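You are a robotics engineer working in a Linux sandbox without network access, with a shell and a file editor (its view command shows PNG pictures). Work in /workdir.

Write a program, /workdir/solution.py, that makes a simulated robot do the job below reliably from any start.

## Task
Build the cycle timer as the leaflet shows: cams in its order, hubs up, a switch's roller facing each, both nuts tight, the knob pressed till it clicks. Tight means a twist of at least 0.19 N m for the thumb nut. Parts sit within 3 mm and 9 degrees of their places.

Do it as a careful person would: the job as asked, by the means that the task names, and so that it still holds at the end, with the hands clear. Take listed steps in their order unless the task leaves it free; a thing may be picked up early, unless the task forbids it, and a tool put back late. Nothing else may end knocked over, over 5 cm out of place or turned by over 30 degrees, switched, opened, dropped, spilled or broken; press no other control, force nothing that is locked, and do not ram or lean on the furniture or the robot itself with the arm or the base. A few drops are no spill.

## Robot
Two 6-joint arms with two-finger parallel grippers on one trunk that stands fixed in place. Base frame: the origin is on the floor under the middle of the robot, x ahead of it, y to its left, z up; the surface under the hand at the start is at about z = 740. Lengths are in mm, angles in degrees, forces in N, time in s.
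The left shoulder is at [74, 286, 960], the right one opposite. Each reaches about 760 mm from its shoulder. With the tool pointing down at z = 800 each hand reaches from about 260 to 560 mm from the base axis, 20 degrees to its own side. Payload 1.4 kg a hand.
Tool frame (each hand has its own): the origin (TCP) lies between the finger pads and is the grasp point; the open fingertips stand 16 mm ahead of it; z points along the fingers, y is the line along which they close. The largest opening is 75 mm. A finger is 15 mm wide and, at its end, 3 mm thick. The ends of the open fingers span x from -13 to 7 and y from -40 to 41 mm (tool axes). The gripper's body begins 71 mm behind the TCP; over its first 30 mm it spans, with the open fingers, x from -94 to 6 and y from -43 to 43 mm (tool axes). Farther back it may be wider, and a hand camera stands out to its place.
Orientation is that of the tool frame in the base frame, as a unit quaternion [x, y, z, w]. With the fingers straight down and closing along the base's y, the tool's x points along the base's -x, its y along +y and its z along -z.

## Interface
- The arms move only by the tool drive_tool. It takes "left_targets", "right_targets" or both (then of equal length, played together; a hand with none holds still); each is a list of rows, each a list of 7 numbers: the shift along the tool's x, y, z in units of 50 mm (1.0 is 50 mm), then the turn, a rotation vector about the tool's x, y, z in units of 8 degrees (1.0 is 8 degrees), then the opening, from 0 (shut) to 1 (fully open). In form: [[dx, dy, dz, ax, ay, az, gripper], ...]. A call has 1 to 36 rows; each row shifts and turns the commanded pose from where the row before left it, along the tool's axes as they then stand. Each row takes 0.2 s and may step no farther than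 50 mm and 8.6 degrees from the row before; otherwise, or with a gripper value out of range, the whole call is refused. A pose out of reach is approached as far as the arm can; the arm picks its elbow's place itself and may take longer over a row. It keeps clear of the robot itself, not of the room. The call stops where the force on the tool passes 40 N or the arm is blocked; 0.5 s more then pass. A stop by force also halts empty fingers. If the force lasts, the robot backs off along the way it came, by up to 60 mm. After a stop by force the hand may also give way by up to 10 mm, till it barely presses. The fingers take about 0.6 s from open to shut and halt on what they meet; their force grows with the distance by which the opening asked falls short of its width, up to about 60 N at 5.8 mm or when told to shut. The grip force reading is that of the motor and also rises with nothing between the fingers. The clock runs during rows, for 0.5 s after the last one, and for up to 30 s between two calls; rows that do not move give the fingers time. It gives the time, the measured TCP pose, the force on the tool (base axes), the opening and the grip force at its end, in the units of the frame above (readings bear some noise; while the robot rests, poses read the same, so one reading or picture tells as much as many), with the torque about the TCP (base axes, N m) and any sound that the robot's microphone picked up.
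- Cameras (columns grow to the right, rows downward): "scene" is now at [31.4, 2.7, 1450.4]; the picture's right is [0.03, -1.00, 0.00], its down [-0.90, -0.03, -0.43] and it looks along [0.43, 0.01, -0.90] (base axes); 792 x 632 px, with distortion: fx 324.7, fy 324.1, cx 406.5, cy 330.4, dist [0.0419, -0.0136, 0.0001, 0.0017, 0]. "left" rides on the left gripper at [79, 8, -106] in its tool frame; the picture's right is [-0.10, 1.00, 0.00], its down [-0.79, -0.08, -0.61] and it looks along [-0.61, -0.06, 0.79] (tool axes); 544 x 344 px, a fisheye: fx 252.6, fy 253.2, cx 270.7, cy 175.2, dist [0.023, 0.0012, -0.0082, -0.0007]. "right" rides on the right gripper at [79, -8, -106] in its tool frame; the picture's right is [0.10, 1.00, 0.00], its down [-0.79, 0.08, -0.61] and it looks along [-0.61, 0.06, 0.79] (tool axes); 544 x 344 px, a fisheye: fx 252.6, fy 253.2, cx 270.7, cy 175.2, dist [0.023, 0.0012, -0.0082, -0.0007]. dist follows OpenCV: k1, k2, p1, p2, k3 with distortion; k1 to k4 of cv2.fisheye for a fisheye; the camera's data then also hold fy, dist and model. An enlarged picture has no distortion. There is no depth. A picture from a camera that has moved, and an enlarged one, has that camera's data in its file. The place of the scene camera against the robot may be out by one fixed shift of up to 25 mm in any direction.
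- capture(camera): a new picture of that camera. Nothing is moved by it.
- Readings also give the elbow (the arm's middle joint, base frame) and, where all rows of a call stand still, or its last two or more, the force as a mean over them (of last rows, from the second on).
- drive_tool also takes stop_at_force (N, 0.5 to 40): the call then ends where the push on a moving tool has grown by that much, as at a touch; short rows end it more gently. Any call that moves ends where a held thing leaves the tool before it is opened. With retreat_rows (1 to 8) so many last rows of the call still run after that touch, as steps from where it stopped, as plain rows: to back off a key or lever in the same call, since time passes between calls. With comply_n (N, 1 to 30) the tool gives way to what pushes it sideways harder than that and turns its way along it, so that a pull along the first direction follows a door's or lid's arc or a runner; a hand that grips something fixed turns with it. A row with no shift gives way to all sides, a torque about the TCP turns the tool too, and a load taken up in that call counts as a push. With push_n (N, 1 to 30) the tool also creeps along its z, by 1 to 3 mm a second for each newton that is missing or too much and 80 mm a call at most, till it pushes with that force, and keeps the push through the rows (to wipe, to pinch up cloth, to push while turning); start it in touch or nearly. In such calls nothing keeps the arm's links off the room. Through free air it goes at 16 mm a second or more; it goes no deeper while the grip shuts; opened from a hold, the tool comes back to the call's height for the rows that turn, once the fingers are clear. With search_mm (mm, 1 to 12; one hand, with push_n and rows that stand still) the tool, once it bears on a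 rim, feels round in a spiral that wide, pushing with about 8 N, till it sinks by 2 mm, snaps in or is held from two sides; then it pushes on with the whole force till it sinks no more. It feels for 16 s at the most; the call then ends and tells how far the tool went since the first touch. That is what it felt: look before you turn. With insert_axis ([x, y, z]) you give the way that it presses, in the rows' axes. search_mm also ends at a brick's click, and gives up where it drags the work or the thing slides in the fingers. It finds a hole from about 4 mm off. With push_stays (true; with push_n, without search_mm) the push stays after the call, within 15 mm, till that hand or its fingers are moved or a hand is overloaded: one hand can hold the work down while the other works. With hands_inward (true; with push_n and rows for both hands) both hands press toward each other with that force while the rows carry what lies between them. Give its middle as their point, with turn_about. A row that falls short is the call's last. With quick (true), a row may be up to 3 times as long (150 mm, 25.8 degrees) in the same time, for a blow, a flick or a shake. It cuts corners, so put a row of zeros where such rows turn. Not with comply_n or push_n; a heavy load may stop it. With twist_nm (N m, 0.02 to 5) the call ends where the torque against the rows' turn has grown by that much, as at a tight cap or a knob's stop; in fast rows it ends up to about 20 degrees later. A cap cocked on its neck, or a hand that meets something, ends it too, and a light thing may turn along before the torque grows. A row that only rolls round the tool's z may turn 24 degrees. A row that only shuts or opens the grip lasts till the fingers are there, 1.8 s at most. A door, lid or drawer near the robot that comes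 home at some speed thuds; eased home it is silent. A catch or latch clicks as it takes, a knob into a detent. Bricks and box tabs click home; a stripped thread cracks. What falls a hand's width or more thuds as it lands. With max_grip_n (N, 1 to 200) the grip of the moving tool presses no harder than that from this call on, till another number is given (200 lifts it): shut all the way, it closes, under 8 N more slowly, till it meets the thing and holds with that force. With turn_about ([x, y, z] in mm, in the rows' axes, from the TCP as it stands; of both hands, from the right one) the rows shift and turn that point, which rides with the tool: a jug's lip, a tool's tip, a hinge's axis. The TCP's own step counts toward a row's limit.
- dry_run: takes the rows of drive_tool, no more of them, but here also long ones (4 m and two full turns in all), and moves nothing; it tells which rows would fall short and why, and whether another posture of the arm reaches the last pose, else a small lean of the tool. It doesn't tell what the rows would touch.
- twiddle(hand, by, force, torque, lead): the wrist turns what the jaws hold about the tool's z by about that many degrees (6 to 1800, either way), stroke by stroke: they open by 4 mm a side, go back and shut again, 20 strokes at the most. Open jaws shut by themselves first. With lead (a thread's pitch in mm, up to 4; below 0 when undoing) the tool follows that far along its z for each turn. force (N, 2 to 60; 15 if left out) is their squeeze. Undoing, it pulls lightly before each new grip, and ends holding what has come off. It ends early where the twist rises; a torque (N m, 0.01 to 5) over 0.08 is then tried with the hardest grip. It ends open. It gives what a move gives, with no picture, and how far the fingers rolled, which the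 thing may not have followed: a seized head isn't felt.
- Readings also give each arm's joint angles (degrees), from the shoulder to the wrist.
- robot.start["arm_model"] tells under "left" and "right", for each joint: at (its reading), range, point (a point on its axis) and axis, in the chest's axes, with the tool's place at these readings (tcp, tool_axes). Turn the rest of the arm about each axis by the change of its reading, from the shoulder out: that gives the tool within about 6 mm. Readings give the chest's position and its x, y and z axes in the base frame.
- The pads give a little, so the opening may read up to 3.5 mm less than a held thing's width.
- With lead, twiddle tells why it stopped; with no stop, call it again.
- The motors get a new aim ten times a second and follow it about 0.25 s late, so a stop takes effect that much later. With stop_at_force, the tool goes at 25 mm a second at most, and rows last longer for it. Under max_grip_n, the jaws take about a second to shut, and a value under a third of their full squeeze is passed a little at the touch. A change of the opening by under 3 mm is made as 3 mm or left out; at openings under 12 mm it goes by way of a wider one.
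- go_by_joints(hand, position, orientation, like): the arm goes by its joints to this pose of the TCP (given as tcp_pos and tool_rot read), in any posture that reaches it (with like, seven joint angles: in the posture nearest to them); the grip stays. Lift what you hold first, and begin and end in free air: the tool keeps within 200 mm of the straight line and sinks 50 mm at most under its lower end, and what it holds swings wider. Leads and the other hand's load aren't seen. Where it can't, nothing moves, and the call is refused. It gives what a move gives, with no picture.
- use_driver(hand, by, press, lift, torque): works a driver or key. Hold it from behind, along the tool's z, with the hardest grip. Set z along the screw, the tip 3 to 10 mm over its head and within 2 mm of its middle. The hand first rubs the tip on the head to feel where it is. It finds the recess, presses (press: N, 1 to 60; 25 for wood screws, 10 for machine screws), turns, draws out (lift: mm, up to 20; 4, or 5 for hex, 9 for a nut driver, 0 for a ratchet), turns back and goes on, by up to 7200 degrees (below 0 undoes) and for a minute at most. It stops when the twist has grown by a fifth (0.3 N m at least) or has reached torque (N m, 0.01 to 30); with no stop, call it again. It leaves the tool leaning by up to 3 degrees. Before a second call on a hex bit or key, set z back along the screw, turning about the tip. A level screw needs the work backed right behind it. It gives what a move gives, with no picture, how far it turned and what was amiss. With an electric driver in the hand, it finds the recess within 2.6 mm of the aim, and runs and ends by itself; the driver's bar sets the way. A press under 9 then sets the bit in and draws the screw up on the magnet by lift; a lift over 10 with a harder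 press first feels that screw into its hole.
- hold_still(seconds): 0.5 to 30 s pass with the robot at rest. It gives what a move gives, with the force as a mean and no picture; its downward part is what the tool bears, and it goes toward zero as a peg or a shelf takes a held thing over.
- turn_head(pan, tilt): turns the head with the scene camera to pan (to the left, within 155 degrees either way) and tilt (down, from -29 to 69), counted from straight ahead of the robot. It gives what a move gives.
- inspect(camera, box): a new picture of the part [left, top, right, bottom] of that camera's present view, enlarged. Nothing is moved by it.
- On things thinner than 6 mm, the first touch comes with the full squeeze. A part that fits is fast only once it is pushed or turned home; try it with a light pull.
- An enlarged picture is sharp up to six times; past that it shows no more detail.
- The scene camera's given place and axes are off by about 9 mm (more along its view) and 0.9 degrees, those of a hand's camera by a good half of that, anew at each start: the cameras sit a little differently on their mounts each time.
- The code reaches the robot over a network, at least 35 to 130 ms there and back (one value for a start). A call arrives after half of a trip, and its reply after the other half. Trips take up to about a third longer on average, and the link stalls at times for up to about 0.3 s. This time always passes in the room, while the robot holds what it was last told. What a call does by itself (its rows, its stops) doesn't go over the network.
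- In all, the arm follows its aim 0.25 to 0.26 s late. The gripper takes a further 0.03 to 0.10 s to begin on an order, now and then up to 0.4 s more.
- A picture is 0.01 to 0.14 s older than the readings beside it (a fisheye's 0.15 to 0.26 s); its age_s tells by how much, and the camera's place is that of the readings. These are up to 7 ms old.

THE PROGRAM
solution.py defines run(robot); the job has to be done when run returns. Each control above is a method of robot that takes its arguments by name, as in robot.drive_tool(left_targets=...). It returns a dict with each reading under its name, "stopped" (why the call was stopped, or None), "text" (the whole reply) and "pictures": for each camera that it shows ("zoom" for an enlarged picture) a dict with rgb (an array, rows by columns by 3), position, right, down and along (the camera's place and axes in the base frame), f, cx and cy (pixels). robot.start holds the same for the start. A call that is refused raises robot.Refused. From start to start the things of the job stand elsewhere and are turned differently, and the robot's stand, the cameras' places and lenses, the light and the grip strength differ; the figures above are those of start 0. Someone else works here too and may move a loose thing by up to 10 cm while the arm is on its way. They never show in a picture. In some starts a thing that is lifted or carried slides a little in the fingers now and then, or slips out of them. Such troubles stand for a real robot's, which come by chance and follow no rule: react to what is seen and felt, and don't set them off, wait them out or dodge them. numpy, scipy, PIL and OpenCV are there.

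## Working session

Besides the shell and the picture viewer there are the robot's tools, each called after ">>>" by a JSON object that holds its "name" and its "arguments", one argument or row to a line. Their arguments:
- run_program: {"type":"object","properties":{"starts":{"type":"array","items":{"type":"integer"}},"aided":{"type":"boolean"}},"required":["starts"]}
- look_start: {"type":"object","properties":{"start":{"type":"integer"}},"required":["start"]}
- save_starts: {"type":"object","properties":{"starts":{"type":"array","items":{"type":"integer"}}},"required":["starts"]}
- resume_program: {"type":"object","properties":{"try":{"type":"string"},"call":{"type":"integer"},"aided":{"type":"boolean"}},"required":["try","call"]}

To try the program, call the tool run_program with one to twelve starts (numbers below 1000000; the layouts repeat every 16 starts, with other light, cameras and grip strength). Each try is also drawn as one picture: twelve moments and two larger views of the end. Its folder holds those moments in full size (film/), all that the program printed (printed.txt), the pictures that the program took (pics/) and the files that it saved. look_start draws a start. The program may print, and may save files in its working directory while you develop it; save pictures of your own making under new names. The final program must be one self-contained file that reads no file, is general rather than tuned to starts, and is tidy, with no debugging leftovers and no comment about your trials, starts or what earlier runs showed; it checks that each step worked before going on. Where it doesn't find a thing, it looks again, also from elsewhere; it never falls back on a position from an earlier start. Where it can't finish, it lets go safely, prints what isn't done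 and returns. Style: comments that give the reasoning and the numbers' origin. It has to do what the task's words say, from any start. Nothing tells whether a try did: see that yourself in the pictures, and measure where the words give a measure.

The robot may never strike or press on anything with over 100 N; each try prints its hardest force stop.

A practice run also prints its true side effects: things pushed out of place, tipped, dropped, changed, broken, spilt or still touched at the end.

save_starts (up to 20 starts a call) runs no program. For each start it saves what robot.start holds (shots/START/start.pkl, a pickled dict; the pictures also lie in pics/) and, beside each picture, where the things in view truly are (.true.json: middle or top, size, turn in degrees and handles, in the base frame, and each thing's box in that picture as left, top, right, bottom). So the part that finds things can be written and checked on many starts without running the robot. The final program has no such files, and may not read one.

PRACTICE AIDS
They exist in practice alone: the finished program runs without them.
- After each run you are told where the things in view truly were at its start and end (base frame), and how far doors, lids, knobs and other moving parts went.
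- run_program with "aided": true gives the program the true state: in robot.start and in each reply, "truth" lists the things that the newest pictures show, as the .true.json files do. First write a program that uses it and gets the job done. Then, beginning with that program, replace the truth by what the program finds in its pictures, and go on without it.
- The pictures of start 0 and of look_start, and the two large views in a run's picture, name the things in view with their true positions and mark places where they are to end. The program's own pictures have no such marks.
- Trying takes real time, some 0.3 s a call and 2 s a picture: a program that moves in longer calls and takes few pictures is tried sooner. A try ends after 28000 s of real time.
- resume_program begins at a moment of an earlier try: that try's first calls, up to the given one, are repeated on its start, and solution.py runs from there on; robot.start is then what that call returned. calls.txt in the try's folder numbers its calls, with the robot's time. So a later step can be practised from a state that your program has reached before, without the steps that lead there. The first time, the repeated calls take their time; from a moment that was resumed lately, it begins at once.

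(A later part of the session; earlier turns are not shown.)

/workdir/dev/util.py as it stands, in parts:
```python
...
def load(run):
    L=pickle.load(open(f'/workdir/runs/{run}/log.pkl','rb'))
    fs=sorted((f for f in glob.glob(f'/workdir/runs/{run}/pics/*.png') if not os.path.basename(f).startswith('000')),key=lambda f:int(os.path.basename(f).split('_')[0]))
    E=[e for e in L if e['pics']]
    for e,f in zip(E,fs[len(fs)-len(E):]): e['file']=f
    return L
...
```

```bash
cd /workdir; cat src/p4_map.py; cat build.py; cat dev/ed.py
```

```text
# ---------------------------------------------------------------------------- the map

class Thing:
    def __init__(self, name, slot):
        self.name, self.slot = name, slot       # slot: where the filter keeps its x, y and yaw
        self.kind = kind = KINDS.get(name)
        self.mapped = False     # it stands on the table at its place in the map
        self.seat = None        # its pose in the frame's axes, once it is fitted
        self.target = None      # the one that it is being fitted to
        self.rest = kind.rest if kind else 0.
        self.turn_is_sure = False
        self.last_seen = None   # where it went missing


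class World:
    """One Kalman filter for where the things stand and for what is wrong with the readings.

    For each arm it holds six joint offsets, the sag of shoulder and elbow and a shift of
    the base; then the head camera's error, the table's height and each thing's x, y, yaw.
    """
    ARM, SCENE, TABLE = {'left': 0, 'right': 11}, 22, 28
    # What the model leaves over in one picture: the gears' play, and the edge fit's own bias.
    PLAY = {'scene': (.5, .5, 1, .1, .1, .1), 'left': (.8, .8, .8, .25, .25, .25)}
    PLAY['right'] = PLAY['left']

    def __init__(self):
        names = ['leaflet'] + [name for name, kind in KINDS.items() for _ in range(kind.count)]
        self.leaflet, *self.things = [Thing(name, 29 + 3 * i) for i, name in enumerate(names)]
        self.platform = Thing('platform', 0)
        self.frame = self.named('frame')[0]
        spread = [2, 2, 2, 2.5, 2.5, 4, 1, 1, 2, 2, 2] * 2 + [15, 15, 20, 1, 1, 1, 4]
        self.P = np.diag(np.square(spread + [1.] * 3 * len(names)))
        self.x = np.zeros(len(self.P))
        self.x[self.TABLE] = 740.
        self.mounts = {}        # each hand's camera in its tool axes
        self.sticks = []        # the poses of the plate's two sticks
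        self.found_at = []      # places that are known to be on the table

    def named(self, name):
        return [thing for thing in self.things if thing.name == name]

    @property
    def table(self):
        return self.x[self.TABLE]

    def beyond(self, xy):
        """How far places lie outside the hull of those at which things were found."""
        hull = ConvexHull(self.found_at).equations
        return (xy @ hull[:, :2].T + hull[:, 2]).max(-1)

    def joint_errors(self, side, q, x):
        errors = x[self.ARM[side]:][:11]
        upper, fore, _ = np.sin(link_angles(np.moveaxis(q, -1, 0)))
        sag = np.zeros_like(q)
        sag[..., 1], sag[..., 2] = errors[6] * (upper + fore) / 1.5, errors[7] * fore
        return errors[:6] + sag

    def tool(self, side, q, x=None):
        """Where the tool truly is when the joints read q."""
        x = self.x if x is None else x
        base = x[self.ARM[side] + 8:][:3]
        return shift(*base) @ forward(side, q + self.joint_errors(side, q, x))

    def joints(self, side, T):
        """What the joints have to read for the tool to be truly at T (or a stack of them)."""
        true = inverse(side, shift(*-self.x[self.ARM[side] + 8:][:3]) @ T)
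        return true - self.joint_errors(side, true - self.joint_errors(side, true, self.x), self.x)

    def camera(self, view, x=None):
        x = self.x if x is None else x
        if view.camera == 'scene':
            return view.given_pose @ twist(x[self.SCENE:][:6])
        return self.tool(view.camera, view.q, x) @ self.mounts[view.camera]

    def place(self, thing, x=None):
        x = self.x if x is None else x
        if thing is self.platform:
            return PLATFORM
        if thing.seat is not None:
            return self.place(self.frame, x) @ thing.seat
        px, py, yaw = x[thing.slot:][:3]
        if thing is self.leaflet:
            return leaflet_pose(px, py, yaw, x[self.TABLE])
        return pose(rz(yaw), (px, py, x[self.TABLE] + thing.rest))

    def put(self, thing, T, spread=(40, 40, 30)):
        """Forgets where the thing was; it is now about at T."""
        own = slice(thing.slot, thing.slot + 3)
        self.x[own] = *T[:2, 3], yaw_of(T) + (90 if thing is self.leaflet else 0)
        self.P[own, :] = self.P[:, own] = 0
        self.P[own, own] = np.diag(np.square(spread))
        thing.mapped = True

    def linearise(self, view, thing, x):
        """The thing in the camera's axes, and how that moves (in its own) with the state."""
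        T = inv(self.camera(view, x)) @ self.place(thing, x)
        own = range(self.SCENE, self.TABLE) if view.camera == 'scene' else range(
            self.ARM[view.camera], self.ARM[view.camera] + 11)
        H = np.zeros((6, len(x)))
        for i in [*own, self.TABLE, *range(thing.slot, thing.slot + 3)]:
            nudged = x.copy()
            nudged[i] += .01
            H[:, i] = untwist(inv(self.camera(view, nudged) @ T) @ self.place(thing, nudged)) / .01
        swing = np.stack([untwist(inv(T) @ twist(d) @ T) / .01 for d in .01 * np.eye(6)], 1)
        noise = swing @ np.diag(np.square(self.PLAY[view.camera])) @ swing.T
        return T, H, noise

    def expect(self, view, thing):
        """Where the picture should show the thing, and the spread of that."""
        T, H, noise = self.linearise(view, thing, self.x)
        return T, np.sqrt(np.diag(H @ self.P @ H.T + noise))

    def learn(self, view, thing, fit):
        """Takes in a fit, unless it is at odds with a thing that stands on the table."""
        size = thing.kind.radius if thing.kind else 200.
        pixel = norm(fit.T[:3, 3]) / view.f
        # Edges are found a third of a pixel too far in or out, which reads as range and tilt.
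        ray = fit.T[:3, :3].T @ fit.T[:3, 3] * (.3 * pixel + .05) / size
        bias = np.diag(np.square([.2, .2, .2] + [deg((.5 * pixel + .15) / size)] * 3))
        bias[:3, :3] += np.outer(ray, ray)
        x = self.x
        for _ in range(3):
            T, H, noise = self.linearise(view, thing, x)
            S = H @ self.P @ H.T + noise + bias + np.linalg.inv(fit.info + 1e-4 * np.eye(6))
            miss = untwist(inv(T) @ fit.T) + H @ (x - self.x)
            gain = self.P @ H.T @ np.linalg.inv(S)
            x = self.x + gain @ miss
        surprise = np.sqrt(miss @ np.linalg.solve(S, miss))
        dbg('learn', thing.name, view.camera, 'score %.2f surprise %.1f' % (fit.score, surprise), miss)  # DEV
        if surprise > 7:
            return False
        self.x, self.P = x, self.P - gain @ S @ gain.T
        self.P = (self.P + self.P.T) / 2
        return True

    def obstacles(self, without=None):
        """All that the hand has to keep off, but for one thing."""
        frame = self.place(self.frame)
        boxes = [box(PLATFORM @ shift(z=-66), PLATFORM_HALF + (3, 8), 72),
                 box(self.place(self.leaflet) @ shift(0, LEAFLET_HEIGHT / 2, -40),
                     (LEAFLET_WIDTH / 2, LEAFLET_HEIGHT / 2), 42),
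                 box(frame @ shift(z=-BASE_HEIGHT), (82, 42), BASE_HEIGHT),
                 box(frame @ shift(SHAFT_X), (0, 0), SHAFT_TOP, 5),
                 box(frame @ shift(6, 33), (0, 0), 7.3, 4.5),
                 box(frame @ shift(-8, 31) @ pose(rz(8)), (10, 2.2), 5.5)]
        for side, sign in SIDE.items():
            boxes += [box(shift(*arm_base(side)[:2], 850), (0, 0), 160, 55),
                      box(frame @ shift(sign * POSTS_X), (0, 0), POSTS_TOP, 5.5),
                      box(frame @ shift(sign * POSTS_X), (0, 0), STUDS_TOP, 3),
                      box(frame @ shift(PINS_X, sign * PINS_Y), (0, 0), PINS_TOP, 2)]
        boxes += [box(stick, (4, 26), 12) for stick in self.sticks]
        for thing in self.things:
            if thing not in (without, self.frame) and (thing.mapped or thing.seat is not None):
                kind, low, high = thing.kind, thing.kind.outline.min(0), thing.kind.outline.max(0)
                if len(kind.outline) == 4:
                    boxes.append(box(self.place(thing) @ shift(*(low + high) / 2), (high - low) / 2,
                                     kind.height))
                else:
                    boxes.append(box(self.place(thing), (0, 0), kind.height, kind.radius))
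        return Obstacles(boxes, self.table)


# ---------------------------------------------------------------------------- keeping clear

def box(foot, half, height, rounding=0.):
    """An upright box with rounded sides; with no half sizes, a cylinder."""
    return foot @ shift(z=height / 2), (*half, height / 2), rounding


class Obstacles:
    def __init__(self, boxes, table):
        self.table = table
        self.backs = np.array([inv(centre) for centre, _, _ in boxes])
        self.halves = np.array([half for _, half, _ in boxes])
        self.roundings = np.array([rounding for _, _, rounding in boxes])

    def distances(self, points, which=slice(None)):
        """From each box to each point."""
        backs = self.backs[which]
        out = abs(points @ backs[:, :3, :3].transpose(0, 2, 1) + backs[:, None, :3, 3])
        out -= self.halves[which, None]
        x, y, z = np.moveaxis(out, -1, 0)
        side = np.hypot(np.maximum(x, 0), np.maximum(y, 0)) + np.minimum(np.maximum(x, y), 0)
        side -= self.roundings[which, None]
        return np.hypot(np.maximum(side, 0), np.maximum(z, 0)) + np.minimum(np.maximum(side, z), 0)

    def clearance(self, T, points):
        """How far the points, given in the axes of T, stay off all boxes (30 at most)."""
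        placed = apply(T, points)
        probes = self.distances(placed[::16])       # no point is 45 mm from the nearest probe
        near = np.flatnonzero(probes.min(1) < 75)
        return min(30., self.distances(placed, near).min()) if len(near) else 30.


@lru_cache(maxsize=None)
def hand_points(*openings):
    """Points on the hand, in tool axes, close enough together to catch a pin between them."""
    def line(corners, gap):
        shape = Shape(0., gap)
        shape.edge(corners)
        return np.vstack([corners[0], shape.points])

    def slab(xs, ys, z):
        return np.array([[x, y, z] for x in xs for y in ys], float)
    finger = [line([[7, 0, 16], [-5.7, 0, 16], [-26.3, 0, -10], [-48.8, 2, -33], [-94, 3, -56]], 4),
              line([[7, 3, 16], [-5.7, 3, 16], [-26.3, 7.7, -10], [-48.8, 17, -33], [-94, 24, -56]], 4),
              line([[-37, 6, -21], [-48.8, 9, -33], [-94, 13, -56]], 5),
              line([[7, 3, 16], [7, 7.7, -11], [7, 19.7, -40], [7, 25, -60], [7, 25, -70]], 4),
              line([[-4, 4, 10], [-8, 7.7, -11], [-12, 19.7, -40], [-15, 25, -60]], 5),
              line([[-28, 14, -25], [-32, 19.7, -40], [-40, 25, -60]], 5)]
    finger = np.vstack([np.vstack(finger) + (0, opening / 2, 0) for opening in openings])
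    across = np.arange(-45, 46, 7.5)
    return np.vstack([finger, finger * (1, -1, 1),
                      slab(np.arange(-94, -40, 7.5), across, -56),      # the fingers' racks
                      slab(np.arange(-38, 8, 7.5), across, -69),
                      slab((-94, -60, -25, 7), (-45, 45), -85),
                      *(level(arc(radius, count=12, at=(-44, 0)), z)    # motors and wrist
                        for radius, z in ((32, -105), (32, -130), (38, -160), (48, -200), (48, -245))),
                      *(slab((25, 50), (-14, 14), z) for z in (-130, -145)),        # camera
                      *(slab((65, 85, 108), (-28, 0, 28), z) for z in (-96, -120, -148))])


def part_points(kind):
    shape = Shape(0., 6.)
    shape.edge(level(kind.outline, 0), True)
    return np.vstack([shape.points, shape.points + (0, 0, kind.height), [[0, 0, 0]]])


"""build.py [final] [stop=N] [resume=path] [extra=file] [looks=0]"""
import sys, glob, re
opt = dict(a.split('=') if '=' in a else (a, 1) for a in sys.argv[1:])
text = ''.join(open(f).read() for f in sorted(glob.glob('/workdir/src/p*.py')))
if 'final' in opt:
    text = ''.join(l.replace('# FINAL ', '') for l in text.splitlines(True) if not l.rstrip().endswith('# DEV'))
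    assert 'dbg' not in text
else:
    text += '\n\n' + open('/workdir/dev/dbg.py').read()
    if 'stop' in opt: text += 'DBG.stop = %s\n' % opt['stop']
    if 'looks' in opt: text += 'DBG.looks = %s\n' % opt['looks']
    if 'resume' in opt:
        import pickle
        text += 'DBG.resume = %r\n' % ('/workdir/runs/' + opt['resume']); print('resume at call', pickle.load(open('/workdir/runs/' + opt['resume'], 'rb'))['n'])
    if 'extra' in opt: text += open('/workdir/dev/' + opt['extra']).read()
compile(text, 'solution.py', 'exec'); open('/workdir/solution.py', 'w').write(text); print(text.count('\n'), 'lines')
def sub(f,a,b,n=1):
    import glob
    f=glob.glob('/workdir/src/p%s*.py'%f)[0] if isinstance(f,int) else f
    s=open(f).read(); assert s.count(a)>=1,(f,a); assert n==0 or s.count(a)==n,(f,a,s.count(a)); open(f,'w').write(s.replace(a,b))
def func(f,name,text):
    """replaces the def of that name (same indent) by text"""
    import glob,re
    f=glob.glob('/workdir/src/p%s*.py'%f)[0]; L=open(f).read().split('\n')
    i=[k for k,l in enumerate(L) if re.match(r'\s*def %s\('%name,l)]; assert len(i)==1,(name,i); i=i[0]
    ind=len(L[i])-len(L[i].lstrip()); j=i+1
    while j<len(L) and (not L[j].strip() or len(L[j])-len(L[j].lstrip())>ind): j+=1
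    while not L[j-1].strip(): j-=1
    new=text.strip('\n').split('\n') if text.strip() else []
    if not new:
        while j<len(L) and not L[j].strip(): j+=1
    open(f,'w').write('\n'.join(L[:i]+new+L[j:]))
```

```bash
cd /workdir; cat dev/dbg.py; python3 - <<'E'
import pickle
L=pickle.load(open('dev/layouts.pkl','rb'))
print(type(L)); k=list(L)[0] if isinstance(L,dict) else 0
print(L[k] if not isinstance(L[k],dict) else list(L[k].items())[:3])
E
```

```text
# ---- development helpers
import os, pickle, time, traceback
np.set_printoptions(precision=2, suppress=True, linewidth=200)
DBG = SimpleNamespace(n=0, k=0, time=0., t0=time.time(), log=None, views=[], joints=[], resume=None, stop=None, looks=True)
def dbg(*a):
    if DBG.log is None: DBG.log = open('dbg.txt', 'w'); os.makedirs('ov', exist_ok=True)
    line = '%4d %6.1f ' % (DBG.n, DBG.time) + ' '.join('%.2f' % x if isinstance(x, float) else str(x) for x in a)
    DBG.log.write(line + '\n'); DBG.log.flush()
def dbg_call(control, arguments, reply):
    DBG.k += bool(reply.get('pictures')); DBG.n += 1; DBG.time = reply.get('time', DBG.time)
    if reply.get('stopped'): dbg('STOPPED', control, reply['stopped'], '|', reply['text'][:300].replace('\n', ' '))
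    for l in reply.get('text', '').split('\n'):
        if any(w in l for w in ('sound', 'short', 'heard', 'click', 'thud', 'crack')): dbg('TEXT', control, l[:300])
def dbg_fit(name, view, shape, fit, screens=(), *more):
    dbg('fit', name, 'score %.2f n %d' % (fit.score, fit.count), *more)
    im = view.rgb.copy()
    P = visible_edges(shape, fit.T, view, screens)[0]
    if len(P):
        for u, v in view.pixels(apply(fit.T, P)): cv2.circle(im, (int(u * 16), int(v * 16)), 10, (255, 0, 255), -1, cv2.LINE_AA, 4)
    cv2.imwrite('ov/%04d_%s.jpg' % (DBG.n, name.replace(' ', '_')), im[:, :, ::-1])
    DBG.views.append(dict(n=DBG.n, k=DBG.k, name=name, T=fit.T, score=fit.score, camera=view.camera, q=view.q, width=view.width, lens={k: v for k, v in view.lens.items() if k != 'rgb'}))
def dbg_joints(arm):
    DBG.joints.append(np.r_[DBG.n, SIDE[arm.side], arm.q, arm.aim - arm.q, arm.read('force'), arm.read('ft_torque')])
def dbg_look(b, arm):
    if DBG.looks:
        view = arm.look(apply(arm.tool, level(arc(55, count=8), 10)))
        cv2.imwrite('ov/%04d_look.jpg' % DBG.n, view.rgb[:, :, ::-1])
def dbg_checkpoint(b, label=''):
    w = b.world; things = [w.leaflet] + w.things
    dbg('==== STEP', 17 - len(b.steps), b.steps[0][0], label, 'real %.0f cpu %.0f' % (time.time() - DBG.t0, time.process_time()))
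    st = dict(n=DBG.n, w={k: v for k, v in vars(w).items() if k not in ('things', 'leaflet', 'frame', 'platform')},
              things=[{k: v for k, v in vars(t).items() if k != 'kind'} for t in things],
              arms={s: {k: (things.index(v) if k == 'load' and v else v) for k, v in vars(a).items() if k not in ('link', 'world')} for s, a in b.arms.items()},
              cams=[n for n, _ in b.steps if n.endswith(' cam')], left=len(b.steps), readings={k: v for k, v in b.link.readings.items() if k not in ('pictures', 'truth')})
    pickle.dump(st, open('ck%02d%s.pkl' % (17 - len(b.steps), label), 'wb'))
    if DBG.stop is not None and 17 - len(b.steps) >= DBG.stop and not label: raise Trouble('dev stop')
def dbg_start(robot):
    if not DBG.resume: return robot.start
    st = pickle.load(open(DBG.resume, 'rb'))
    return {**st['readings'], 'pictures': {s: st['arms'][s]['lens'] for s in SIDE}}
def dbg_restore(b):
    if not DBG.resume: return None
    st = pickle.load(open(DBG.resume, 'rb')); w = b.world; things = [w.leaflet] + w.things; DBG.n = st['n']
    vars(w).update(st['w'])
    for t, d in zip(things, st['things']): vars(t).update(d)
    for s, d in st['arms'].items():
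        vars(b.arms[s]).update(d)
        if d['load']: b.arms[s].load = things[d['load']]
    if w.named('top plate')[0].seat is not None: w.frame.kind = CLOSED_FRAME
    b.steps = seats_in_order(['blue cam'] * (5 - len(st['cams'])) + st['cams'])[-st['left']:]
    return True
def dbg_end(b):
    dbg('END', 'steps left', len(b.steps or []), 'real %.0f cpu %.0f' % (time.time() - DBG.t0, time.process_time()), '')
    w = b.world; dbg('state', w.x[:11], w.x[11:22], w.x[22:29])
    np.save('joints.npy', np.array(DBG.joints))
    pickle.dump(DBG.views + [DBG.k], open('views.pkl', 'wb'))
    print('steps left', len(b.steps or []), 'sim %.0f real %.0f cpu %.0f' % (DBG.time, time.time() - DBG.t0, time.process_time()))
<class 'dict'>
[{'name': 'timer frame', 'centre': [448.0, 14.0, 799.0], 'size': [164.0, 84.0, 118.0], 'yaw': 131.0, 'tilt': 0, 'foot_top_z': [740.0, 858.0]}, {'name': 'ratchet wheel', 'centre': [318.0, 16.0, 744.0], 'size': [50.0, 50.0, 8.0], 'yaw': -158.0, 'tilt': 0, 'foot_top_z': [740.0, 748.0]}, {'name': 'switch spacer', 'centre': [571.0, -214.0, 744.0], 'size': [18.0, 36.0, 8.0], 'yaw': 139.0, 'tilt': 0, 'foot_top_z': [740.0, 748.0]}, {'name': 'blue cam', 'centre': [278.0, 90.0, 745.0], 'size': [44.0, 37.0, 11.0], 'yaw': -17.0, 'tilt': 0, 'foot_top_z': [740.0, 751.0]}, {'name': 'micro switch', 'centre': [483.0, -384.0, 745.0], 'size': [42.0, 36.0, 11.0], 'yaw': 2.0, 'tilt': 0, 'foot_top_z': [740.0, 751.0]}, {'name': 'green cam', 'centre': [467.0, 185.0, 745.0], 'size': [37.0, 44.0, 11.0], 'yaw': 134.0, 'tilt': 0, 'foot_top_z': [740.0, 751.0]}, {'name': 'micro switch', 'centre': [648.0, -400.0, 745.0], 'size': [42.0, 36.0, 11.0], 'yaw': -89.0, 'tilt': 0, 'foot_top_z': [740.0, 751.0]}, {'name': 'yellow cam', 'centre': [196.0, 8.0, 745.0], 'size': [44.0, 37.0, 11.0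], 'yaw': -48.0, 'tilt': 0, 'foot_top_z': [740.0, 751.0]}, {'name': 'micro switch', 'centre': [483.0, -217.0, 745.0], 'size': [42.0, 36.0, 11.0], 'yaw': -71.0, 'tilt': 0, 'foot_top_z': [740.0, 751.0]}, {'name': 'red cam', 'centre': [363.0, 112.0, 745.0], 'size': [44.0, 44.0, 11.0], 'yaw': 26.0, 'tilt': 0, 'foot_top_z': [740.0, 751.0]}, {'name': 'micro switch', 'centre': [451.0, -298.0, 745.0], 'size': [42.0, 36.0, 11.0], 'yaw': 66.0, 'tilt': 0, 'foot_top_z': [740.0, 751.0]}, {'name': 'white cam', 'centre': [366.0, 253.0, 745.0], 'size': [37.0, 40.0, 11.0], 'yaw': 134.0, 'tilt': 0, 'foot_top_z': [740.0, 751.0]}, {'name': 'micro switch', 'centre': [614.0, -288.0, 745.0], 'size': [42.0, 36.0, 11.0], 'yaw': 174.0, 'tilt': 0, 'foot_top_z': [740.0, 751.0]}, {'name': 'top plate', 'centre': [635.0, -162.0, 753.0], 'size': [156.0, 34.0, 3.0], 'yaw': -63.0, 'tilt': 0, 'foot_top_z': [752.0, 755.0]}, {'name': 'cycle dial', 'centre': [195.0, 238.0, 744.0], 'size': [52.0, 52.0, 8.0], 'yaw': -60.0, 'tilt': 0, 'foot_top_z': [740.0, 748.0]}, {'name': 'thumb nut', 'centre': [579.0, -22.0, 748.0], 'size': [25.0, 25.0, 17.0], 'yaw': 22.0, 'tilt': 0, 'foot_top_z': [740.0, 757.0]}]
```

```bash
cd /workdir; cat src/p3_parts.py
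```

```text
# ---------------------------------------------------------------------------- the kit
# All sizes were measured in close pictures. A part's origin is on its underside, and its
# x axis points at the flat of its D hole (a switch's: away from its roller), so every
# part ends up turned like the frame. The frame's origin is on top of its base, and its x
# axis runs from the shaft to the pins.

SHAFT_X, SHAFT_TOP = -20.2, 88.6
PINS_X, PINS_Y, PINS_TOP = 27., 11., 63.
POSTS_X, POSTS_TOP, STUDS_TOP = 68., 64.5, 78.2
BASE_HEIGHT, LAYER = 30., 11.
CAM_LOBES = {'blue': ((0, 60), (180, 240)), 'green': ((60, 150), (240, 300)),
             'yellow': ((150, 180), (300, 360)), 'red': ((0, 150), (180, 330)),
             'white': ((30, 60), (120, 150), (210, 300))}
LEAFLET_WIDTH, LEAFLET_HEIGHT, LEAFLET_SLOPE = 428., 307., 60.
# The top of the platform that the robot's arms stand on; it can overhang the table.
PLATFORM, PLATFORM_HALF = shift(41.5, 0, 856), np.array([121.5, 435.])


def frame_shape(closed=False):
    """Once the top plate is on, it hides much of the frame and has to stand in for that."""
    shape = Shape(0., 2.)
    shape.block(rect(-82, 82, -42, 42), -2, 0, foot=0)      # the base is a lid on a smaller box
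    shape.edge(level(rect(-78, 78, -38, 38), -BASE_HEIGHT), True, .5)
    shape.prism(rect(-78, 78, -38, 38), -BASE_HEIGHT, -2)
    if closed:
        shape.block(rect(-78, 78, -17, 17), POSTS_TOP, POSTS_TOP + 3)
    for side in (-1, 1):
        shape.rod(5.5, 0, POSTS_TOP, (side * POSTS_X, 0))
        shape.rod(3., POSTS_TOP, STUDS_TOP, (side * POSTS_X, 0), top=.5, foot=0)
        shape.rod(1.95, 0, PINS_TOP - 3, (PINS_X, side * PINS_Y), top=0, foot=0)
        for end in (-1, 1):
            shape.circle(4.2, .3, (73. * end, 33. * side), .5)
    axis = (SHAFT_X, 0)
    section = arc(5., 60, 300, 10, axis)
    shape.limb(5., 0, 84, axis, 60, 300)
    for corner in section[[0, -1]]:
        shape.edge([[*corner, 0], [*corner, 84]], weight=.7)
    shape.lump(np.vstack([level(section, 0), level(section, 84),
                          level(arc(2.7, count=8, at=axis), SHAFT_TOP)]))
    shape.circle(2.7, SHAFT_TOP, axis, .5)
    shape.rod(4.45, 0, 7.3, (6., 33.))      # the pawl's post and arm
    shape.block(np.array([[-18, 27.5], [1, 30.25], [1, 34.45], [-18, 31.7]]), 1, 5.5, foot=0)
    return shape


def d_hole(z, shape=None):
    shape = shape or Shape(z)
    rim = level(arc(5.52, 60, 300, 9), z)
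    shape.edge(rim, gap=.8)
    shape.edge(rim[[-1, 0]], gap=.5)
    return shape


def cam_outline(lobes):
    """For each lobe its own outline, with ramps of 5 degrees, and the valley after it."""
    pieces = []
    for (start, end), (after, _) in zip(lobes, lobes[1:] + ((lobes[0][0] + 360, 0),)):
        pieces.append(np.vstack([arc(18.65, start, start, 1),
                                 arc(22.15, start + 5, end - 5, (end - start) // 5),
                                 arc(18.65, end, end, 1)]))
        pieces.append(arc(18.65, end, after, (after - end) // 5 + 1)[1:-1])
    return pieces


def cam_shape(lobes):
    shape, pieces = Shape(8.), cam_outline(lobes)
    shape.edge(level(np.vstack(pieces), 8), True)
    shape.edge(level(np.vstack(pieces), 0), True, .6)
    for lobe, (start, end), (after, _) in zip(pieces[::2], lobes, lobes[1:] + lobes[:1]):
        shape.prism(lobe, 0, 8)
        shape.limb(22.15, 0, 8, start=start + 5, end=end - 5)
        shape.limb(18.65, 0, 8, start=end, end=end + (after - end) % 360)
        for corner in lobe[[1, -2]]:
            shape.edge([[*corner, 0], [*corner, 8]], weight=.7)
    shape.prism(arc(18.65, count=24), 0, 8)
    shape.rod(10., 8, LAYER)
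    return d_hole(LAYER, shape)


def ratchet_shape():
    shape = Shape(8., .9)
    teeth = np.vstack([arc(radius, a + lag, a + lag, 1)
                       for a in range(0, 360, 10) for radius, lag in ((25., 0), (23.4, 6.7))])
    shape.edge(level(teeth, 8), True)
    shape.edge(level(teeth, 0), True, .6)
    shape.prism(arc(24., count=24), 0, 8)
    return d_hole(8, shape)


def dial_shape():
    shape = Shape(8.)
    shape.rod(26., 0, 8)
    return d_hole(8, shape)


def pinned_shape(height):
    """The spacer, and the body of a switch: 18 by 36, but their edges are rounded off."""
    shape = Shape(height)
    shape.block(rect(-8.9, 8.9, -17.9, 17.9), 0, height)
    for side in (-1, 1):
        shape.circle(2.55, height, (0, side * PINS_Y), gap=.8)
    return shape


def switch_shape():
    shape = pinned_shape(LAYER)
    for y in (-11, 0, 11):
        terminal = rect(9, 18, y - 3.1, y + 3.1)
        shape.edge(level(terminal, 6.1))
        shape.prism(terminal, 5.3, 6.1)
    shape.rod(2.65, 1.8, 8.2, (-21., -6.), foot=.7)
    lever = np.array([[-9.5, 15], [-19, -4]])
    shape.edge(level(lever, 8.5), weight=.3)
    shape.prism(np.vstack([lever - (.4, 0), lever + (.4, 0)]), 2.5, 8.5)
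    return shape


def plate_shape():
    shape = Shape(3., 2.)
    shape.block(rect(-78, 78, -17, 17), 0, 3)
    for x, radius in ((-POSTS_X, 3.55), (POSTS_X, 3.55), (SHAFT_X, 5.7)):
        shape.circle(radius, 3, (x, 0), gap=.8)
    return shape


def nut_shape():
    shape = Shape(17., .8)
    shape.rod(12.32, 7, 17, foot=.8)
    shape.rod(6.9, 0, 7, top=0)
    shape.circle(3.24, 17, gap=.5)
    return shape


def knob_shape():
    shape = Shape(20.4, .8)
    shape.rod(12.66, 0, 18.4, top=.6, foot=1)
    shape.circle(10.86, 20.4, weight=.4)
    shape.lump(np.vstack([level(arc(12.66, count=24), 18.4), level(arc(10.86, count=24), 20.4)]))
    return shape


def leaflet_shape():
    """The board's rim, the panels' grid and the large drawing from above. The board lies
    in the x, y plane as one reads it, with the origin at the middle of its foot."""
    shape = Shape(0., 6.)
    shape.edge(level(rect(-LEAFLET_WIDTH / 2, LEAFLET_WIDTH / 2, 0, LEAFLET_HEIGHT), 0), True)
    shape.edge(level(rect(54, 192, 11, 81), 0), True, 2.)
    shape.edge(level(rect(58, 188, 31, 60), 0), True)
    for y in (96.5, 186, 275):
        shape.edge([[-205, y, 0], [205, y, 0]], weight=.4)
    return shape


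@lru_cache(maxsize=None)
def fingers_shape(width):
    """The fingers in tool axes: wedges whose backs run up at about 45 degrees. The edges
    are those that the hand's own camera sees against the table."""
    shape = Shape(0., 1.5)
    for side in (1, -1):
        def placed(corners):
            return (np.array(corners, float) + (0, width / 2, 0)) * (1, side, 1)
        front = [[7, 2.85, 15.8], [6.8, 7.75, -11.1], [7, 19.7, -40], [7, 25, -66]]
        back = [[-5.7, 0, 16], [-26.3, .4, -10], [-48.8, 2.4, -33], [-94, 3, -56]]
        shape.edge(placed(front[:3]))
        shape.edge(placed([[7, 2.4, 16], [7, .5, 16]]), weight=2., gap=.4)
        shape.edge(placed([[6, 0, 16]] + back[:3]))
        for i in range(3):
            inner = [[7, 0, front[i][2]], [7, 0, front[i + 1][2]]]
            shape.lump(placed(front[i:i + 2] + back[i:i + 2] + inner))
    return shape


class Kind:
    """What is known of a kind of part before it is seen."""

    def __init__(self, name, shape, outline, height, face, colour, *, count=1, rest=0.,
                 repeats=360, key=None, disc=False, rough=None, waist=3.):
        self.name, self.shape, self.outline, self.height = name, shape, outline, height
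        self.face = face            # points on its top that show its colour
        self.colour = colour        # logs of red/green, blue/green and brightness, less the table's
        self.count = count
        self.rest = rest            # the height of its origin over the table
        self.repeats = repeats      # the turn after which it fits again; 0 if round
        self.key = key              # its hole for the shaft
        self.disc = disc            # whether only the hole tells how it is turned
        self.rough = rough or (shape, repeats)      # a plainer shape for the first search
        self.waist = waist          # the height at which the pads hold it
        self.radius = norm(outline, axis=1).max()
        self.least_score = .4       # of a close fit
        self.scale = 1. if self.radius < 50 else .4     # pixels to the mm in a search


def make_kinds():
    def ring(radius, z):
        return level(arc(radius, count=24), z)

    def discs(*rods):
        shape = Shape(8.)
        for rod in rods:
            shape.rod(*rod)
        return shape, 0
    strip = np.array([[x, y] for x in (-5, 5) for y in range(-15, 16, 3)])
    tints = {'blue': (-.6, .7, -.5), 'green': (-.8, -.45, -.55), 'yellow': (.08, -1., -.25),
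             'red': (1., 0, -.65), 'white': (-.05, .13, .2)}
    any_cam = discs((18.65, 0, 8), (10., 8, LAYER))
    any_cam[0].circle(22., 8)
    shaft_hole = Shape(3.)
    shaft_hole.circle(5.7, 3, (SHAFT_X, 0), gap=.8)
    kinds = [Kind(name + ' cam', cam_shape(lobes), np.vstack(cam_outline(lobes)), LAYER, ring(15, 8),
                  tints[name], key=d_hole(LAYER), rough=any_cam) for name, lobes in CAM_LOBES.items()]
    kinds += [
        Kind('frame', frame_shape(), rect(-82, 82, -42, 42), SHAFT_TOP,
             level(strip * (12, 2), 0), (-.08, .14, -.15), rest=BASE_HEIGHT),
        Kind('ratchet wheel', ratchet_shape(), arc(25.), 8., ring(15, 8), (-.08, .17, -.4),
             key=d_hole(8), disc=True, rough=discs((24.2, 0, 8))),
        Kind('dial', dial_shape(), arc(26.), 8., ring(10, 8), (-.03, .02, .15),
             key=d_hole(8), disc=True, rough=discs((26., 0, 8))),
        Kind('spacer', pinned_shape(8.), rect(-9, 9, -18, 18), 8., level(strip, 8),
             (.43, -.42, -.55), repeats=180),
        Kind('switch', switch_shape(), rect(-24, 18, -18, 18), LAYER, level(strip, LAYER),
             (-.06, .16, -1.2), count=5, rough=(pinned_shape(LAYER), 180)),
        Kind('top plate', plate_shape(), rect(-78, 78, -17, 17), 3.,
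             level(strip[:, ::-1] * (4, 2), 3), (.07, -.44, -.3), key=shaft_hole,
             rest=12.),     # it lies on two sticks
        Kind('thumb nut', nut_shape(), arc(12.3), 17., ring(8, 17), (.12, -.66, -.4),
             count=2, repeats=0, waist=12.),
        Kind('knob', knob_shape(), arc(12.7), 20.4, ring(7, 20.4), (-.06, .14, -1.3),
             repeats=0, waist=10.)]
    return {kind.name: kind for kind in kinds}


KINDS = make_kinds()
CLOSED_FRAME = copy(KINDS['frame'])
CLOSED_FRAME.shape = frame_shape(closed=True)


# ---------------------------------------------------------------------------- recognising

def colour_misfit(kind, T, view):
    """How far the colour at T is from the kind's; up to 1 is usual. Each point is compared
    with the table just beside it, which takes out the light's cast and any shadow's edge."""
    bearing = kind.face[:, :2] / norm(kind.face[:, :2], axis=1)[:, None]
    beside = level(bearing * ((bearing @ kind.outline.T).max(1)[:, None] + 10), -kind.rest)
    uv = view.pixels(apply(T, np.stack([kind.face, beside])))
    own, table = sample(view.rgb, uv)[:, view.inside(uv, 0).all(0)] + 8.
    if len(own) < 5:
        return np.inf
    c = np.log(own / table)
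    seen = np.median([c[:, 0] - c[:, 1], c[:, 2] - c[:, 1], c.mean(1)], axis=1)
    tint = .14 + .3 * norm(kind.colour[:2])
    return norm((seen - kind.colour) / (tint, tint, .45 + .3 * abs(kind.colour[2])))


def turns(kind, repeats, within=180., pixels=3.):
    """Yaws to try, spaced so that the rim moves by so many pixels of the search."""
    step = deg(pixels / kind.scale / kind.radius)
    count = int(min(within, repeats / 2) / step)
    return np.arange(-count, count + 1) * step


def round_search_scale(kind):
    """Coarse enough to blur a disc's teeth into a circle."""
    return .55 if kind.disc else kind.scale


def recognise_disc(kind, T, view, radius, turn, screens, leeway):
    """The rim gives a disc's place and the hole its turn. From afar the ratchet's rim is a
    plain circle; close up its teeth, which repeat every 10 degrees, fix it better."""
    plain = kind.rough[0]
    rims = [fit_shape(plain, place, view, screens, leeway, 3.)
            for _, place in best_places(plain, T, view, radius, [0.], round_search_scale(kind), 2)]
    rims += [fit_shape(kind.shape, place, view, screens, leeway, 1.5)
             for _, place in best_places(kind.shape, T, view, radius, np.arange(-4, 5, 2.), 1.5, 1)]
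    rim = max(rims, key=lambda fit: fit.score)
    keys = [fit_shape(kind.key, start, view, screens, (.4, .4, .2, .2, .2, 8), .7) for _, start
            in best_places(kind.key, rim.T, view, 1., np.arange(-turn, turn + 1, 4.), 4.)]
    place = max(keys, key=lambda fit: fit.score).T
    place[:3, 3] = rim.T[:3, 3]
    fit = max((fit_shape(kind.shape, place @ pose(rz(lag)), view, screens, leeway, .8)
               for lag in (0, -3.3, 3.3)), key=lambda fit: fit.score)
    fit.score = max(fit.score, rim.score)
    return fit


def right_way_round(kind, fit, view, screens, leeway, doubt=0.):
    """The plate and two of the cams look the same after half a turn, but for the shaft's hole.
    The other way round has to be better by doubt."""
    def merit(fit):
        return fit.score + fit_shape(kind.key, fit.T, view, screens, [.3] * 6, .5).score
    turned = fit_shape(kind.shape, fit.T @ pose(rz(180)), view, screens, leeway, 1.5)
    return turned if merit(turned) > merit(fit) + doubt else fit


def recognise(kind, T, view, radius, turn=180., screens=(), leeway=(5, 5, 8, 2, 2, 6)):
    """The best fit of the kind within radius and turn of T."""
    if kind.disc:
        return recognise_disc(kind, T, view, radius, turn, screens, leeway)
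    places = best_places(kind.shape, T, view, radius, turns(kind, kind.repeats, turn), 1.5 * kind.scale)
    fit = max((fit_shape(kind.shape, start, view, screens, leeway, 2.5 / kind.scale)
               for match, start in places if match >= min(.6 * places[0][0], places[0][0])),
              key=lambda fit: fit.score)
    return right_way_round(kind, fit, view, screens, leeway) if kind.key and turn > 90 else fit


def spot_parts(view, patch, half, kinds, screens=(), ignore=lambda T: False):
    """All that looks like one of the kinds on a square of the table about patch (a pose in
    the camera's axes), as (merit, kind, fit)."""
    found, peaks = [], {}
    for kind in kinds:
        shape, repeats = kind.rough
        if shape not in peaks:
            peaks[shape] = best_places(shape, patch @ shift(z=kind.rest), view, half,
                                       turns(kind, repeats, pixels=4.5), round_search_scale(kind),
                                       16 if kind.radius < 50 else 3, 25.)
        likely = [T for match, T in peaks[shape]
                  if match > .15 and not ignore(T) and colour_misfit(kind, T, view) < 1.5]
        for T in likely[:kind.count + 2]:
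            fit = recognise(kind, T, view, 5 / kind.scale, 180., screens, (5, 5, 8, 1, 1, 6))
            misfit = colour_misfit(kind, fit.T, view)
            whole = len(kind.shape.seen_from(inv(fit.T)[:3, 3])[0])
            # A fit that has to leave the table by a twentieth of its distance is the wrong size.
            lifted = abs((inv(patch) @ fit.T)[2, 3] - kind.rest) / norm(fit.T[:3, 3])
            if fit.score > .35 and misfit < 1.3 and fit.count > .6 * whole and lifted < .05:
                found.append((fit.score - .15 * misfit, kind, fit))
    return found


def spot_platform(view, camera):
    """The platform's fit in a wide picture from a camera that may be 30 mm off."""
    shape = Shape(0., 8.)
    shape.edge(level(rect(-1, 1, -1, 1) * PLATFORM_HALF, 0), True)
    fit = max((fit_shape(shape, inv(camera) @ PLATFORM @ shift(*offset), view, (), (15, 15, 15, 1, 1, 1), 14.)
               for offset in product((0, -18, 18), repeat=3)), key=lambda fit: fit.score)
    # Its own measures are known to a few millimetres only.
    fit.info = np.linalg.inv(np.linalg.pinv(fit.info) + np.diag(np.square([1.5, 3, 5, .5, .5, .1])))
    return fit


def leaflet_pose(x, y, yaw, table):
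    """The board with its foot at x, y, leaning back toward yaw."""
    return pose(rz(yaw - 90) @ rx(LEAFLET_SLOPE), (x, y, table + 1))


def spot_leaflet(view, camera, table):
    """The leaflet's fit in a wide picture. It is the largest patch of print on white; about
    there it is tried at all places and turns, by where it bears ink and where it is blank."""
    grey = view.rgb.min(2).astype(np.float32)
    size = 2 * int(view.f / 44) + 1
    paper = np.minimum(*(cv2.morphologyEx(grey, cv2.MORPH_CLOSE, np.ones(box))
                         for box in ((size, 1), (1, size))))     # long gaps in a wall are no ink
    ink = (1 - grey / (paper + 1)) * (paper / np.percentile(paper, 98)) ** 2
    busiest = (-50, 200, 0)     # title and icons draw the print's middle up and to the left
    back, middle = inv(camera), apply(leaflet_pose(0, 0, 0, table), busiest)
    grid = level(np.mgrid[300:1200:10, -700:800:10].reshape(2, -1).T, middle[2])
    density = cv2.GaussianBlur(np.clip(ink - .15, 0, .2), (0, 0), view.f / 8)
    centre = grid[np.argmax(sample(density, view.pixels(apply(back, grid))[None]))]
    corners = np.array([[-205.5 + 82.3 * (i % 5), 275 - 89.5 * (i // 5)] for i in range(10)])
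    title = np.array([[x, 290] for x in range(-190, -20, 18)])
    rim = np.array([[x, y] for x in (-218, 218) for y in range(30, 300, 45)])
    inked = np.vstack([title, corners + (3, -9), corners[1:7] + (71, -9), corners + (32, -40),
                       [[-50, 30], [-50, 60]]])
    blank = np.vstack([title + (205, 3), rim, corners + (41, -88), [[-108, 50], [25, 50]]])
    marks = level(np.vstack([inked, blank]), 0)

    def best(yaw, centre, offsets, ink):
        at = leaflet_pose(0, 0, yaw, table)
        at[:3, 3] = centre - at[:3, :3] @ busiest
        seen = sample(ink, view.pixels(apply(back, apply(at, marks) + offsets[:, None])))
        scores = seen[:, :len(inked)].mean(1) - seen[:, len(inked):].mean(1)
        offset = offsets[np.argmax(scores)]
        return scores.max(), yaw, centre + offset, shift(*offset) @ at
    soft, sharp = (np.sqrt(cv2.GaussianBlur(ink, (0, 0), view.f / k) + .02) for k in (130, 260))
    flat = level(np.mgrid[-150:151:6, -150:151:6].reshape(2, -1).T, 0)
    coarse = sorted((best(yaw, centre, flat, soft) for yaw in range(-70, 71, 3)), key=lambda b: -b[0])
    # The camera's own height is uncertain, so the second round also tries up and down.
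    around = np.mgrid[-40:41:4, -16:17:4, -32:33:4].reshape(3, -1).T
    fine = [max((best(yaw + turn, centre, around, sharp) for turn in (-1.5, 0, 1.5)), key=lambda b: b[0])
            for _, yaw, centre, _ in coarse[:4]]
    fits = [fit_shape(leaflet_shape(), back @ b[3], view, (), (15, 15, 15, 2, 3, 3), 8.) for b in fine]
    return max(fits, key=lambda fit: fit.score)


def behind_leaflet(point, leaflet):
    """Whether the leaflet hides this point from a camera at the origin."""
    back = inv(leaflet)
    eye, point = back[:3, 3], apply(back, point)
    x, y, _ = eye + (point - eye) * eye[2] / (eye[2] - point[2])
    return abs(x) < LEAFLET_WIDTH / 2 and 0 < y < LEAFLET_HEIGHT and point[2] < 0


def read_cam_order(view, T):
    """Steps 3 to 7 each show their cam in the top right corner of the panel. Gives the
    cams' names from the bottom up, or None if the colours leave a doubt."""
    spot = level(np.vstack([arc(2.5, count=8), arc(5., count=16)]) * (1, .6), 0)
    tints = []
    for step in range(3, 8):
        row, column = divmod(step - 1, 5)
        icon = T @ shift(-135.5 + 82.3 * column, 266 - 89.7 * row)
        own, paper = view.colours(apply(icon, spot)), view.colours(apply(icon, spot + (-55, -16, 0)))
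        if min(len(own), len(paper)) < len(spot):
            return None
        c = np.log((np.median(own, 0) + 8) / (np.percentile(paper, 80, axis=0) + 8))
        tints.append([c[0] - c[1], c[2] - c[1]])
    printed = {'blue': (-.55, .7), 'green': (-.75, -.55), 'yellow': (.25, -1.1), 'red': (1.1, 0.),
               'white': (0., -.05)}
    orders = sorted((norm(np.array(tints) - [printed[name] for name in order]), order)
                    for order in permutations(printed))
    if orders[0][0] > .8 * orders[1][0]:
        return None
    return [name + ' cam' for name in orders[0][1]]
```

```bash
cd /workdir; python3 - <<'E'
import pickle, numpy as np
L=pickle.load(open('dev/layouts.pkl','rb'))
for k in sorted(L):
    P=np.array([t['centre'][:2] for t in L[k]])
    f=[t for t in L[k] if t['name']=='timer frame'][0]
    print(k,len(P),P.min(0),P.max(0),f['centre'][:2],f['yaw'], [ (t['name'],t['centre'][:2]) for t in L[k] if t['centre'][0]<200])
E
ls runs | tail -12; ls runs/021_start11 runs/021_start11/pics | head -60
```

```text
0 16 [ 195. -400.] [648. 253.] [448.0, 14.0] 131.0 [('yellow cam', [196.0, 8.0]), ('cycle dial', [195.0, 238.0])]
1 16 [ 299. -242.] [606. 473.] [456.0, 196.0] -179.0 []
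2 16 [ 285. -282.] [763. 447.] [514.0, 145.0] 96.0 []
3 16 [ 277. -141.] [587. 559.] [429.0, 178.0] -68.0 []
4 16 [ 335. -214.] [658. 515.] [540.0, 174.0] -93.0 []
5 16 [ 260. -235.] [652. 529.] [467.0, 150.0] -93.0 []
6 16 [ 236. -266.] [575. 516.] [377.0, 137.0] -85.0 []
7 16 [ 225. -215.] [628. 450.] [416.0, 198.0] -83.0 []
8 16 [ 208. -228.] [548. 461.] [406.0, 170.0] -96.0 []
9 16 [ 231. -205.] [567. 542.] [421.0, 165.0] -93.0 []
10 16 [ 252. -225.] [574. 507.] [485.0, 150.0] -88.0 []
11 16 [169. -99.] [637. 581.] [376.0, 258.0] -48.0 [('ratchet wheel', [195.0, 192.0]), ('cycle dial', [169.0, 451.0])]
12 16 [ 323. -291.] [612. 452.] [497.0, 98.0] -85.0 []
13 16 [ 188. -227.] [463. 492.] [415.0, 206.0] -177.0 [('thumb nut', [188.0, 43.0])]
14 16 [ 182. -324.] [643. 355.] [393.0, 104.0] 21.0 [('yellow cam', [182.0, 202.0])]
15 16 [ 237. -189.] [583. 440.] [454.0, 166.0] -99.0 []
016_start1
017_start1
018_start1
019_start1
020_start0
020_start12
020_start4
020_start9
021_start0
021_start11
021_start14
021_start2
runs/021_start11:
calls.txt
ck00.pkl
dbg.txt
film
film.png
joints.npy
ov
pics
printed.txt
solution.py
views.pkl

runs/021_start11/pics:
000_left.json
000_left.png
000_right.json
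000_right.png
000_scene.json
000_scene.png
004_scene.json
004_scene.png
005_zoom.json
005_zoom.png
006_scene.json
006_scene.png
007_zoom.json
007_zoom.png
008_zoom.json
008_zoom.png
009_zoom.json
009_zoom.png
011_zoom.json
011_zoom.png
012_zoom.json
012_zoom.png
014_zoom.json
014_zoom.png
015_zoom.json
015_zoom.png
020_zoom.json
020_zoom.png
021_zoom.json
021_zoom.png
024_zoom.json
024_zoom.png
028_zoom.json
028_zoom.png
032_zoom.json
032_zoom.png
036_zoom.json
036_zoom.png
039_zoom.json
039_zoom.png
043_zoom.json
043_zoom.png
050_zoom.json
050_zoom.png
051_zoom.json
051_zoom.png
```

View /workdir/runs/021_start11/pics/006_scene.png

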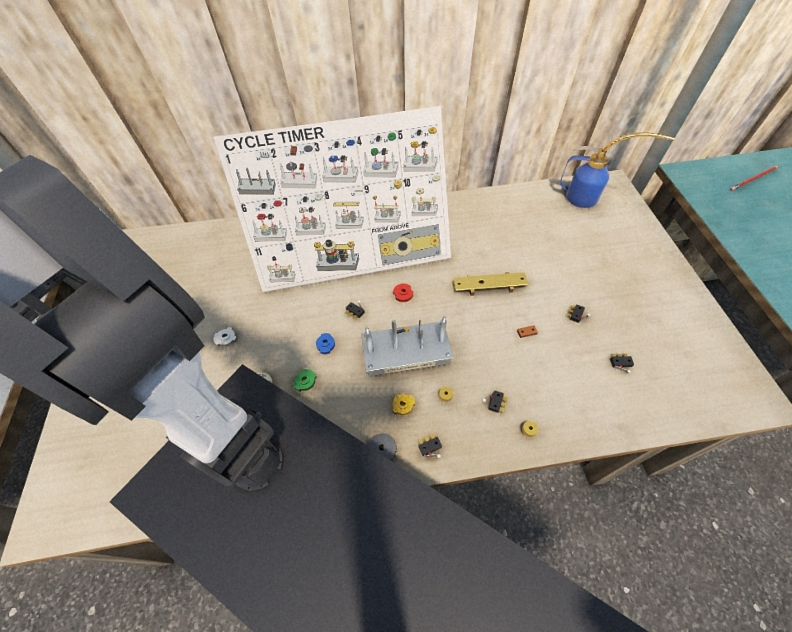

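View /workdir/runs/021_start11/pics/000_scene.png

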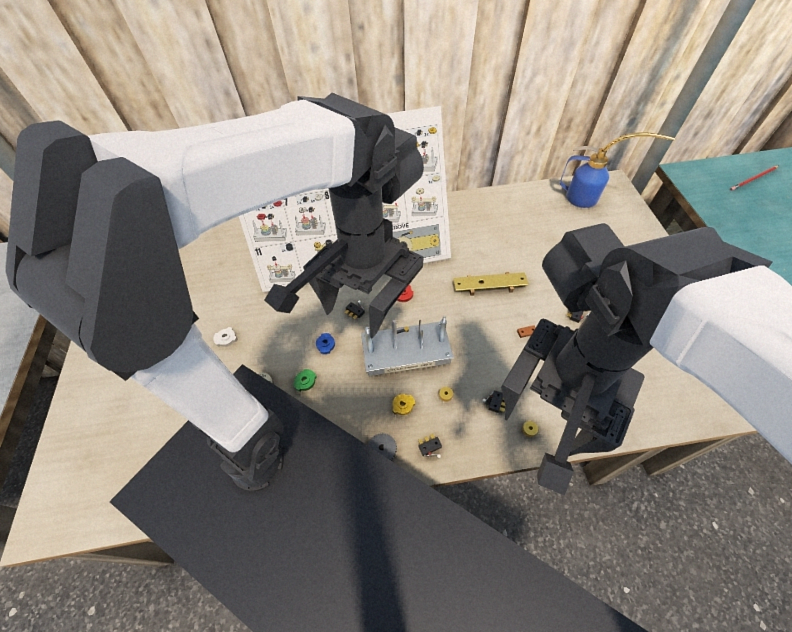

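```bash
cd /workdir; grep -n -E "spot|missing|TROUBLE|route" runs/021_start11/dbg.txt | cut -c1-150 | tail -32; grep inspect runs/021_start11/calls.txt | sed -n 8,22p | cut -c1-140
```

```text
72:  58  105.7 route (0, 0, 5, 5) 0.00
73:  61  108.5 route (0, 0, 3, 3) 0.00
74:  64  111.4 route (0, 0, 2, 2) 0.00
75:  66  117.2 route (0, 0, 1, 1) 0.00
76:  69  123.1 route (0, 0, 3, 3) 0.00
77:  72  126.0 route (0, 0, 3, 3) 0.00
78:  74  130.9 route (0, 0, 1, 1) 0.00
79:  77  136.8 route (0, 0, 4, 4) 0.00
80:  80  139.3 route (0, 0, 7, 7) 0.00
81:  82  145.2 route (0, 0, 1, 1) 0.00
82:  85  151.8 route (0, 0, 4, 4) 0.00
84:  88  154.3 route (0, 0, 4, 4) 0.00
85:  96  159.3 survey: missing ['knob']
86:  97  161.9 route (0, 0, 1, 1) 0.00
87: 100  165.2 route (0, 0, 5, 5) 0.00
88: 103  168.4 route (0, 0, 5, 5) 0.00
89: 106  171.5 route (0, 0, 5, 5) 0.00
90: 108  176.6 route (0, 0, 1, 1) 0.00
91: 111  182.5 route (0, 0, 3, 3) 0.00
92: 113  188.2 route (0, 0, 1, 1) 0.00
93: 116  192.1 route (0, 0, 5, 5) 0.00
94: 119  194.9 route (0, 0, 3, 3) 0.00
95: 122  197.8 route (0, 0, 2, 2) 0.00
96: 124  203.3 route (0, 0, 1, 1) 0.00
97: 127  209.3 route (0, 0, 3, 3) 0.00
98: 130  212.2 route (0, 0, 3, 3) 0.00
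99: 132  217.0 route (0, 0, 1, 1) 0.00
100: 135  222.9 route (0, 0, 4, 4) 0.00
101: 138  225.5 route (0, 0, 7, 7) 0.00
102: 140  231.2 route (0, 0, 1, 1) 0.00
103: 143  237.8 route (0, 0, 4, 4) 0.00
106: 148  242.0 route (0, 0, 4, 4) 0.00
12 31.7 s inspect
15 37.0 s inspect
16 37.5 s inspect
19 41.6 s inspect
22 47.1 s inspect
25 50.7 s inspect
28 54.3 s inspect
31 58.0 s inspect
34 61.4 s inspect
39 75.0 s inspect
40 75.4 s inspect
43 80.7 s inspect
46 87.8 s inspect
49 92.1 s inspect
52 95.1 s inspect
```

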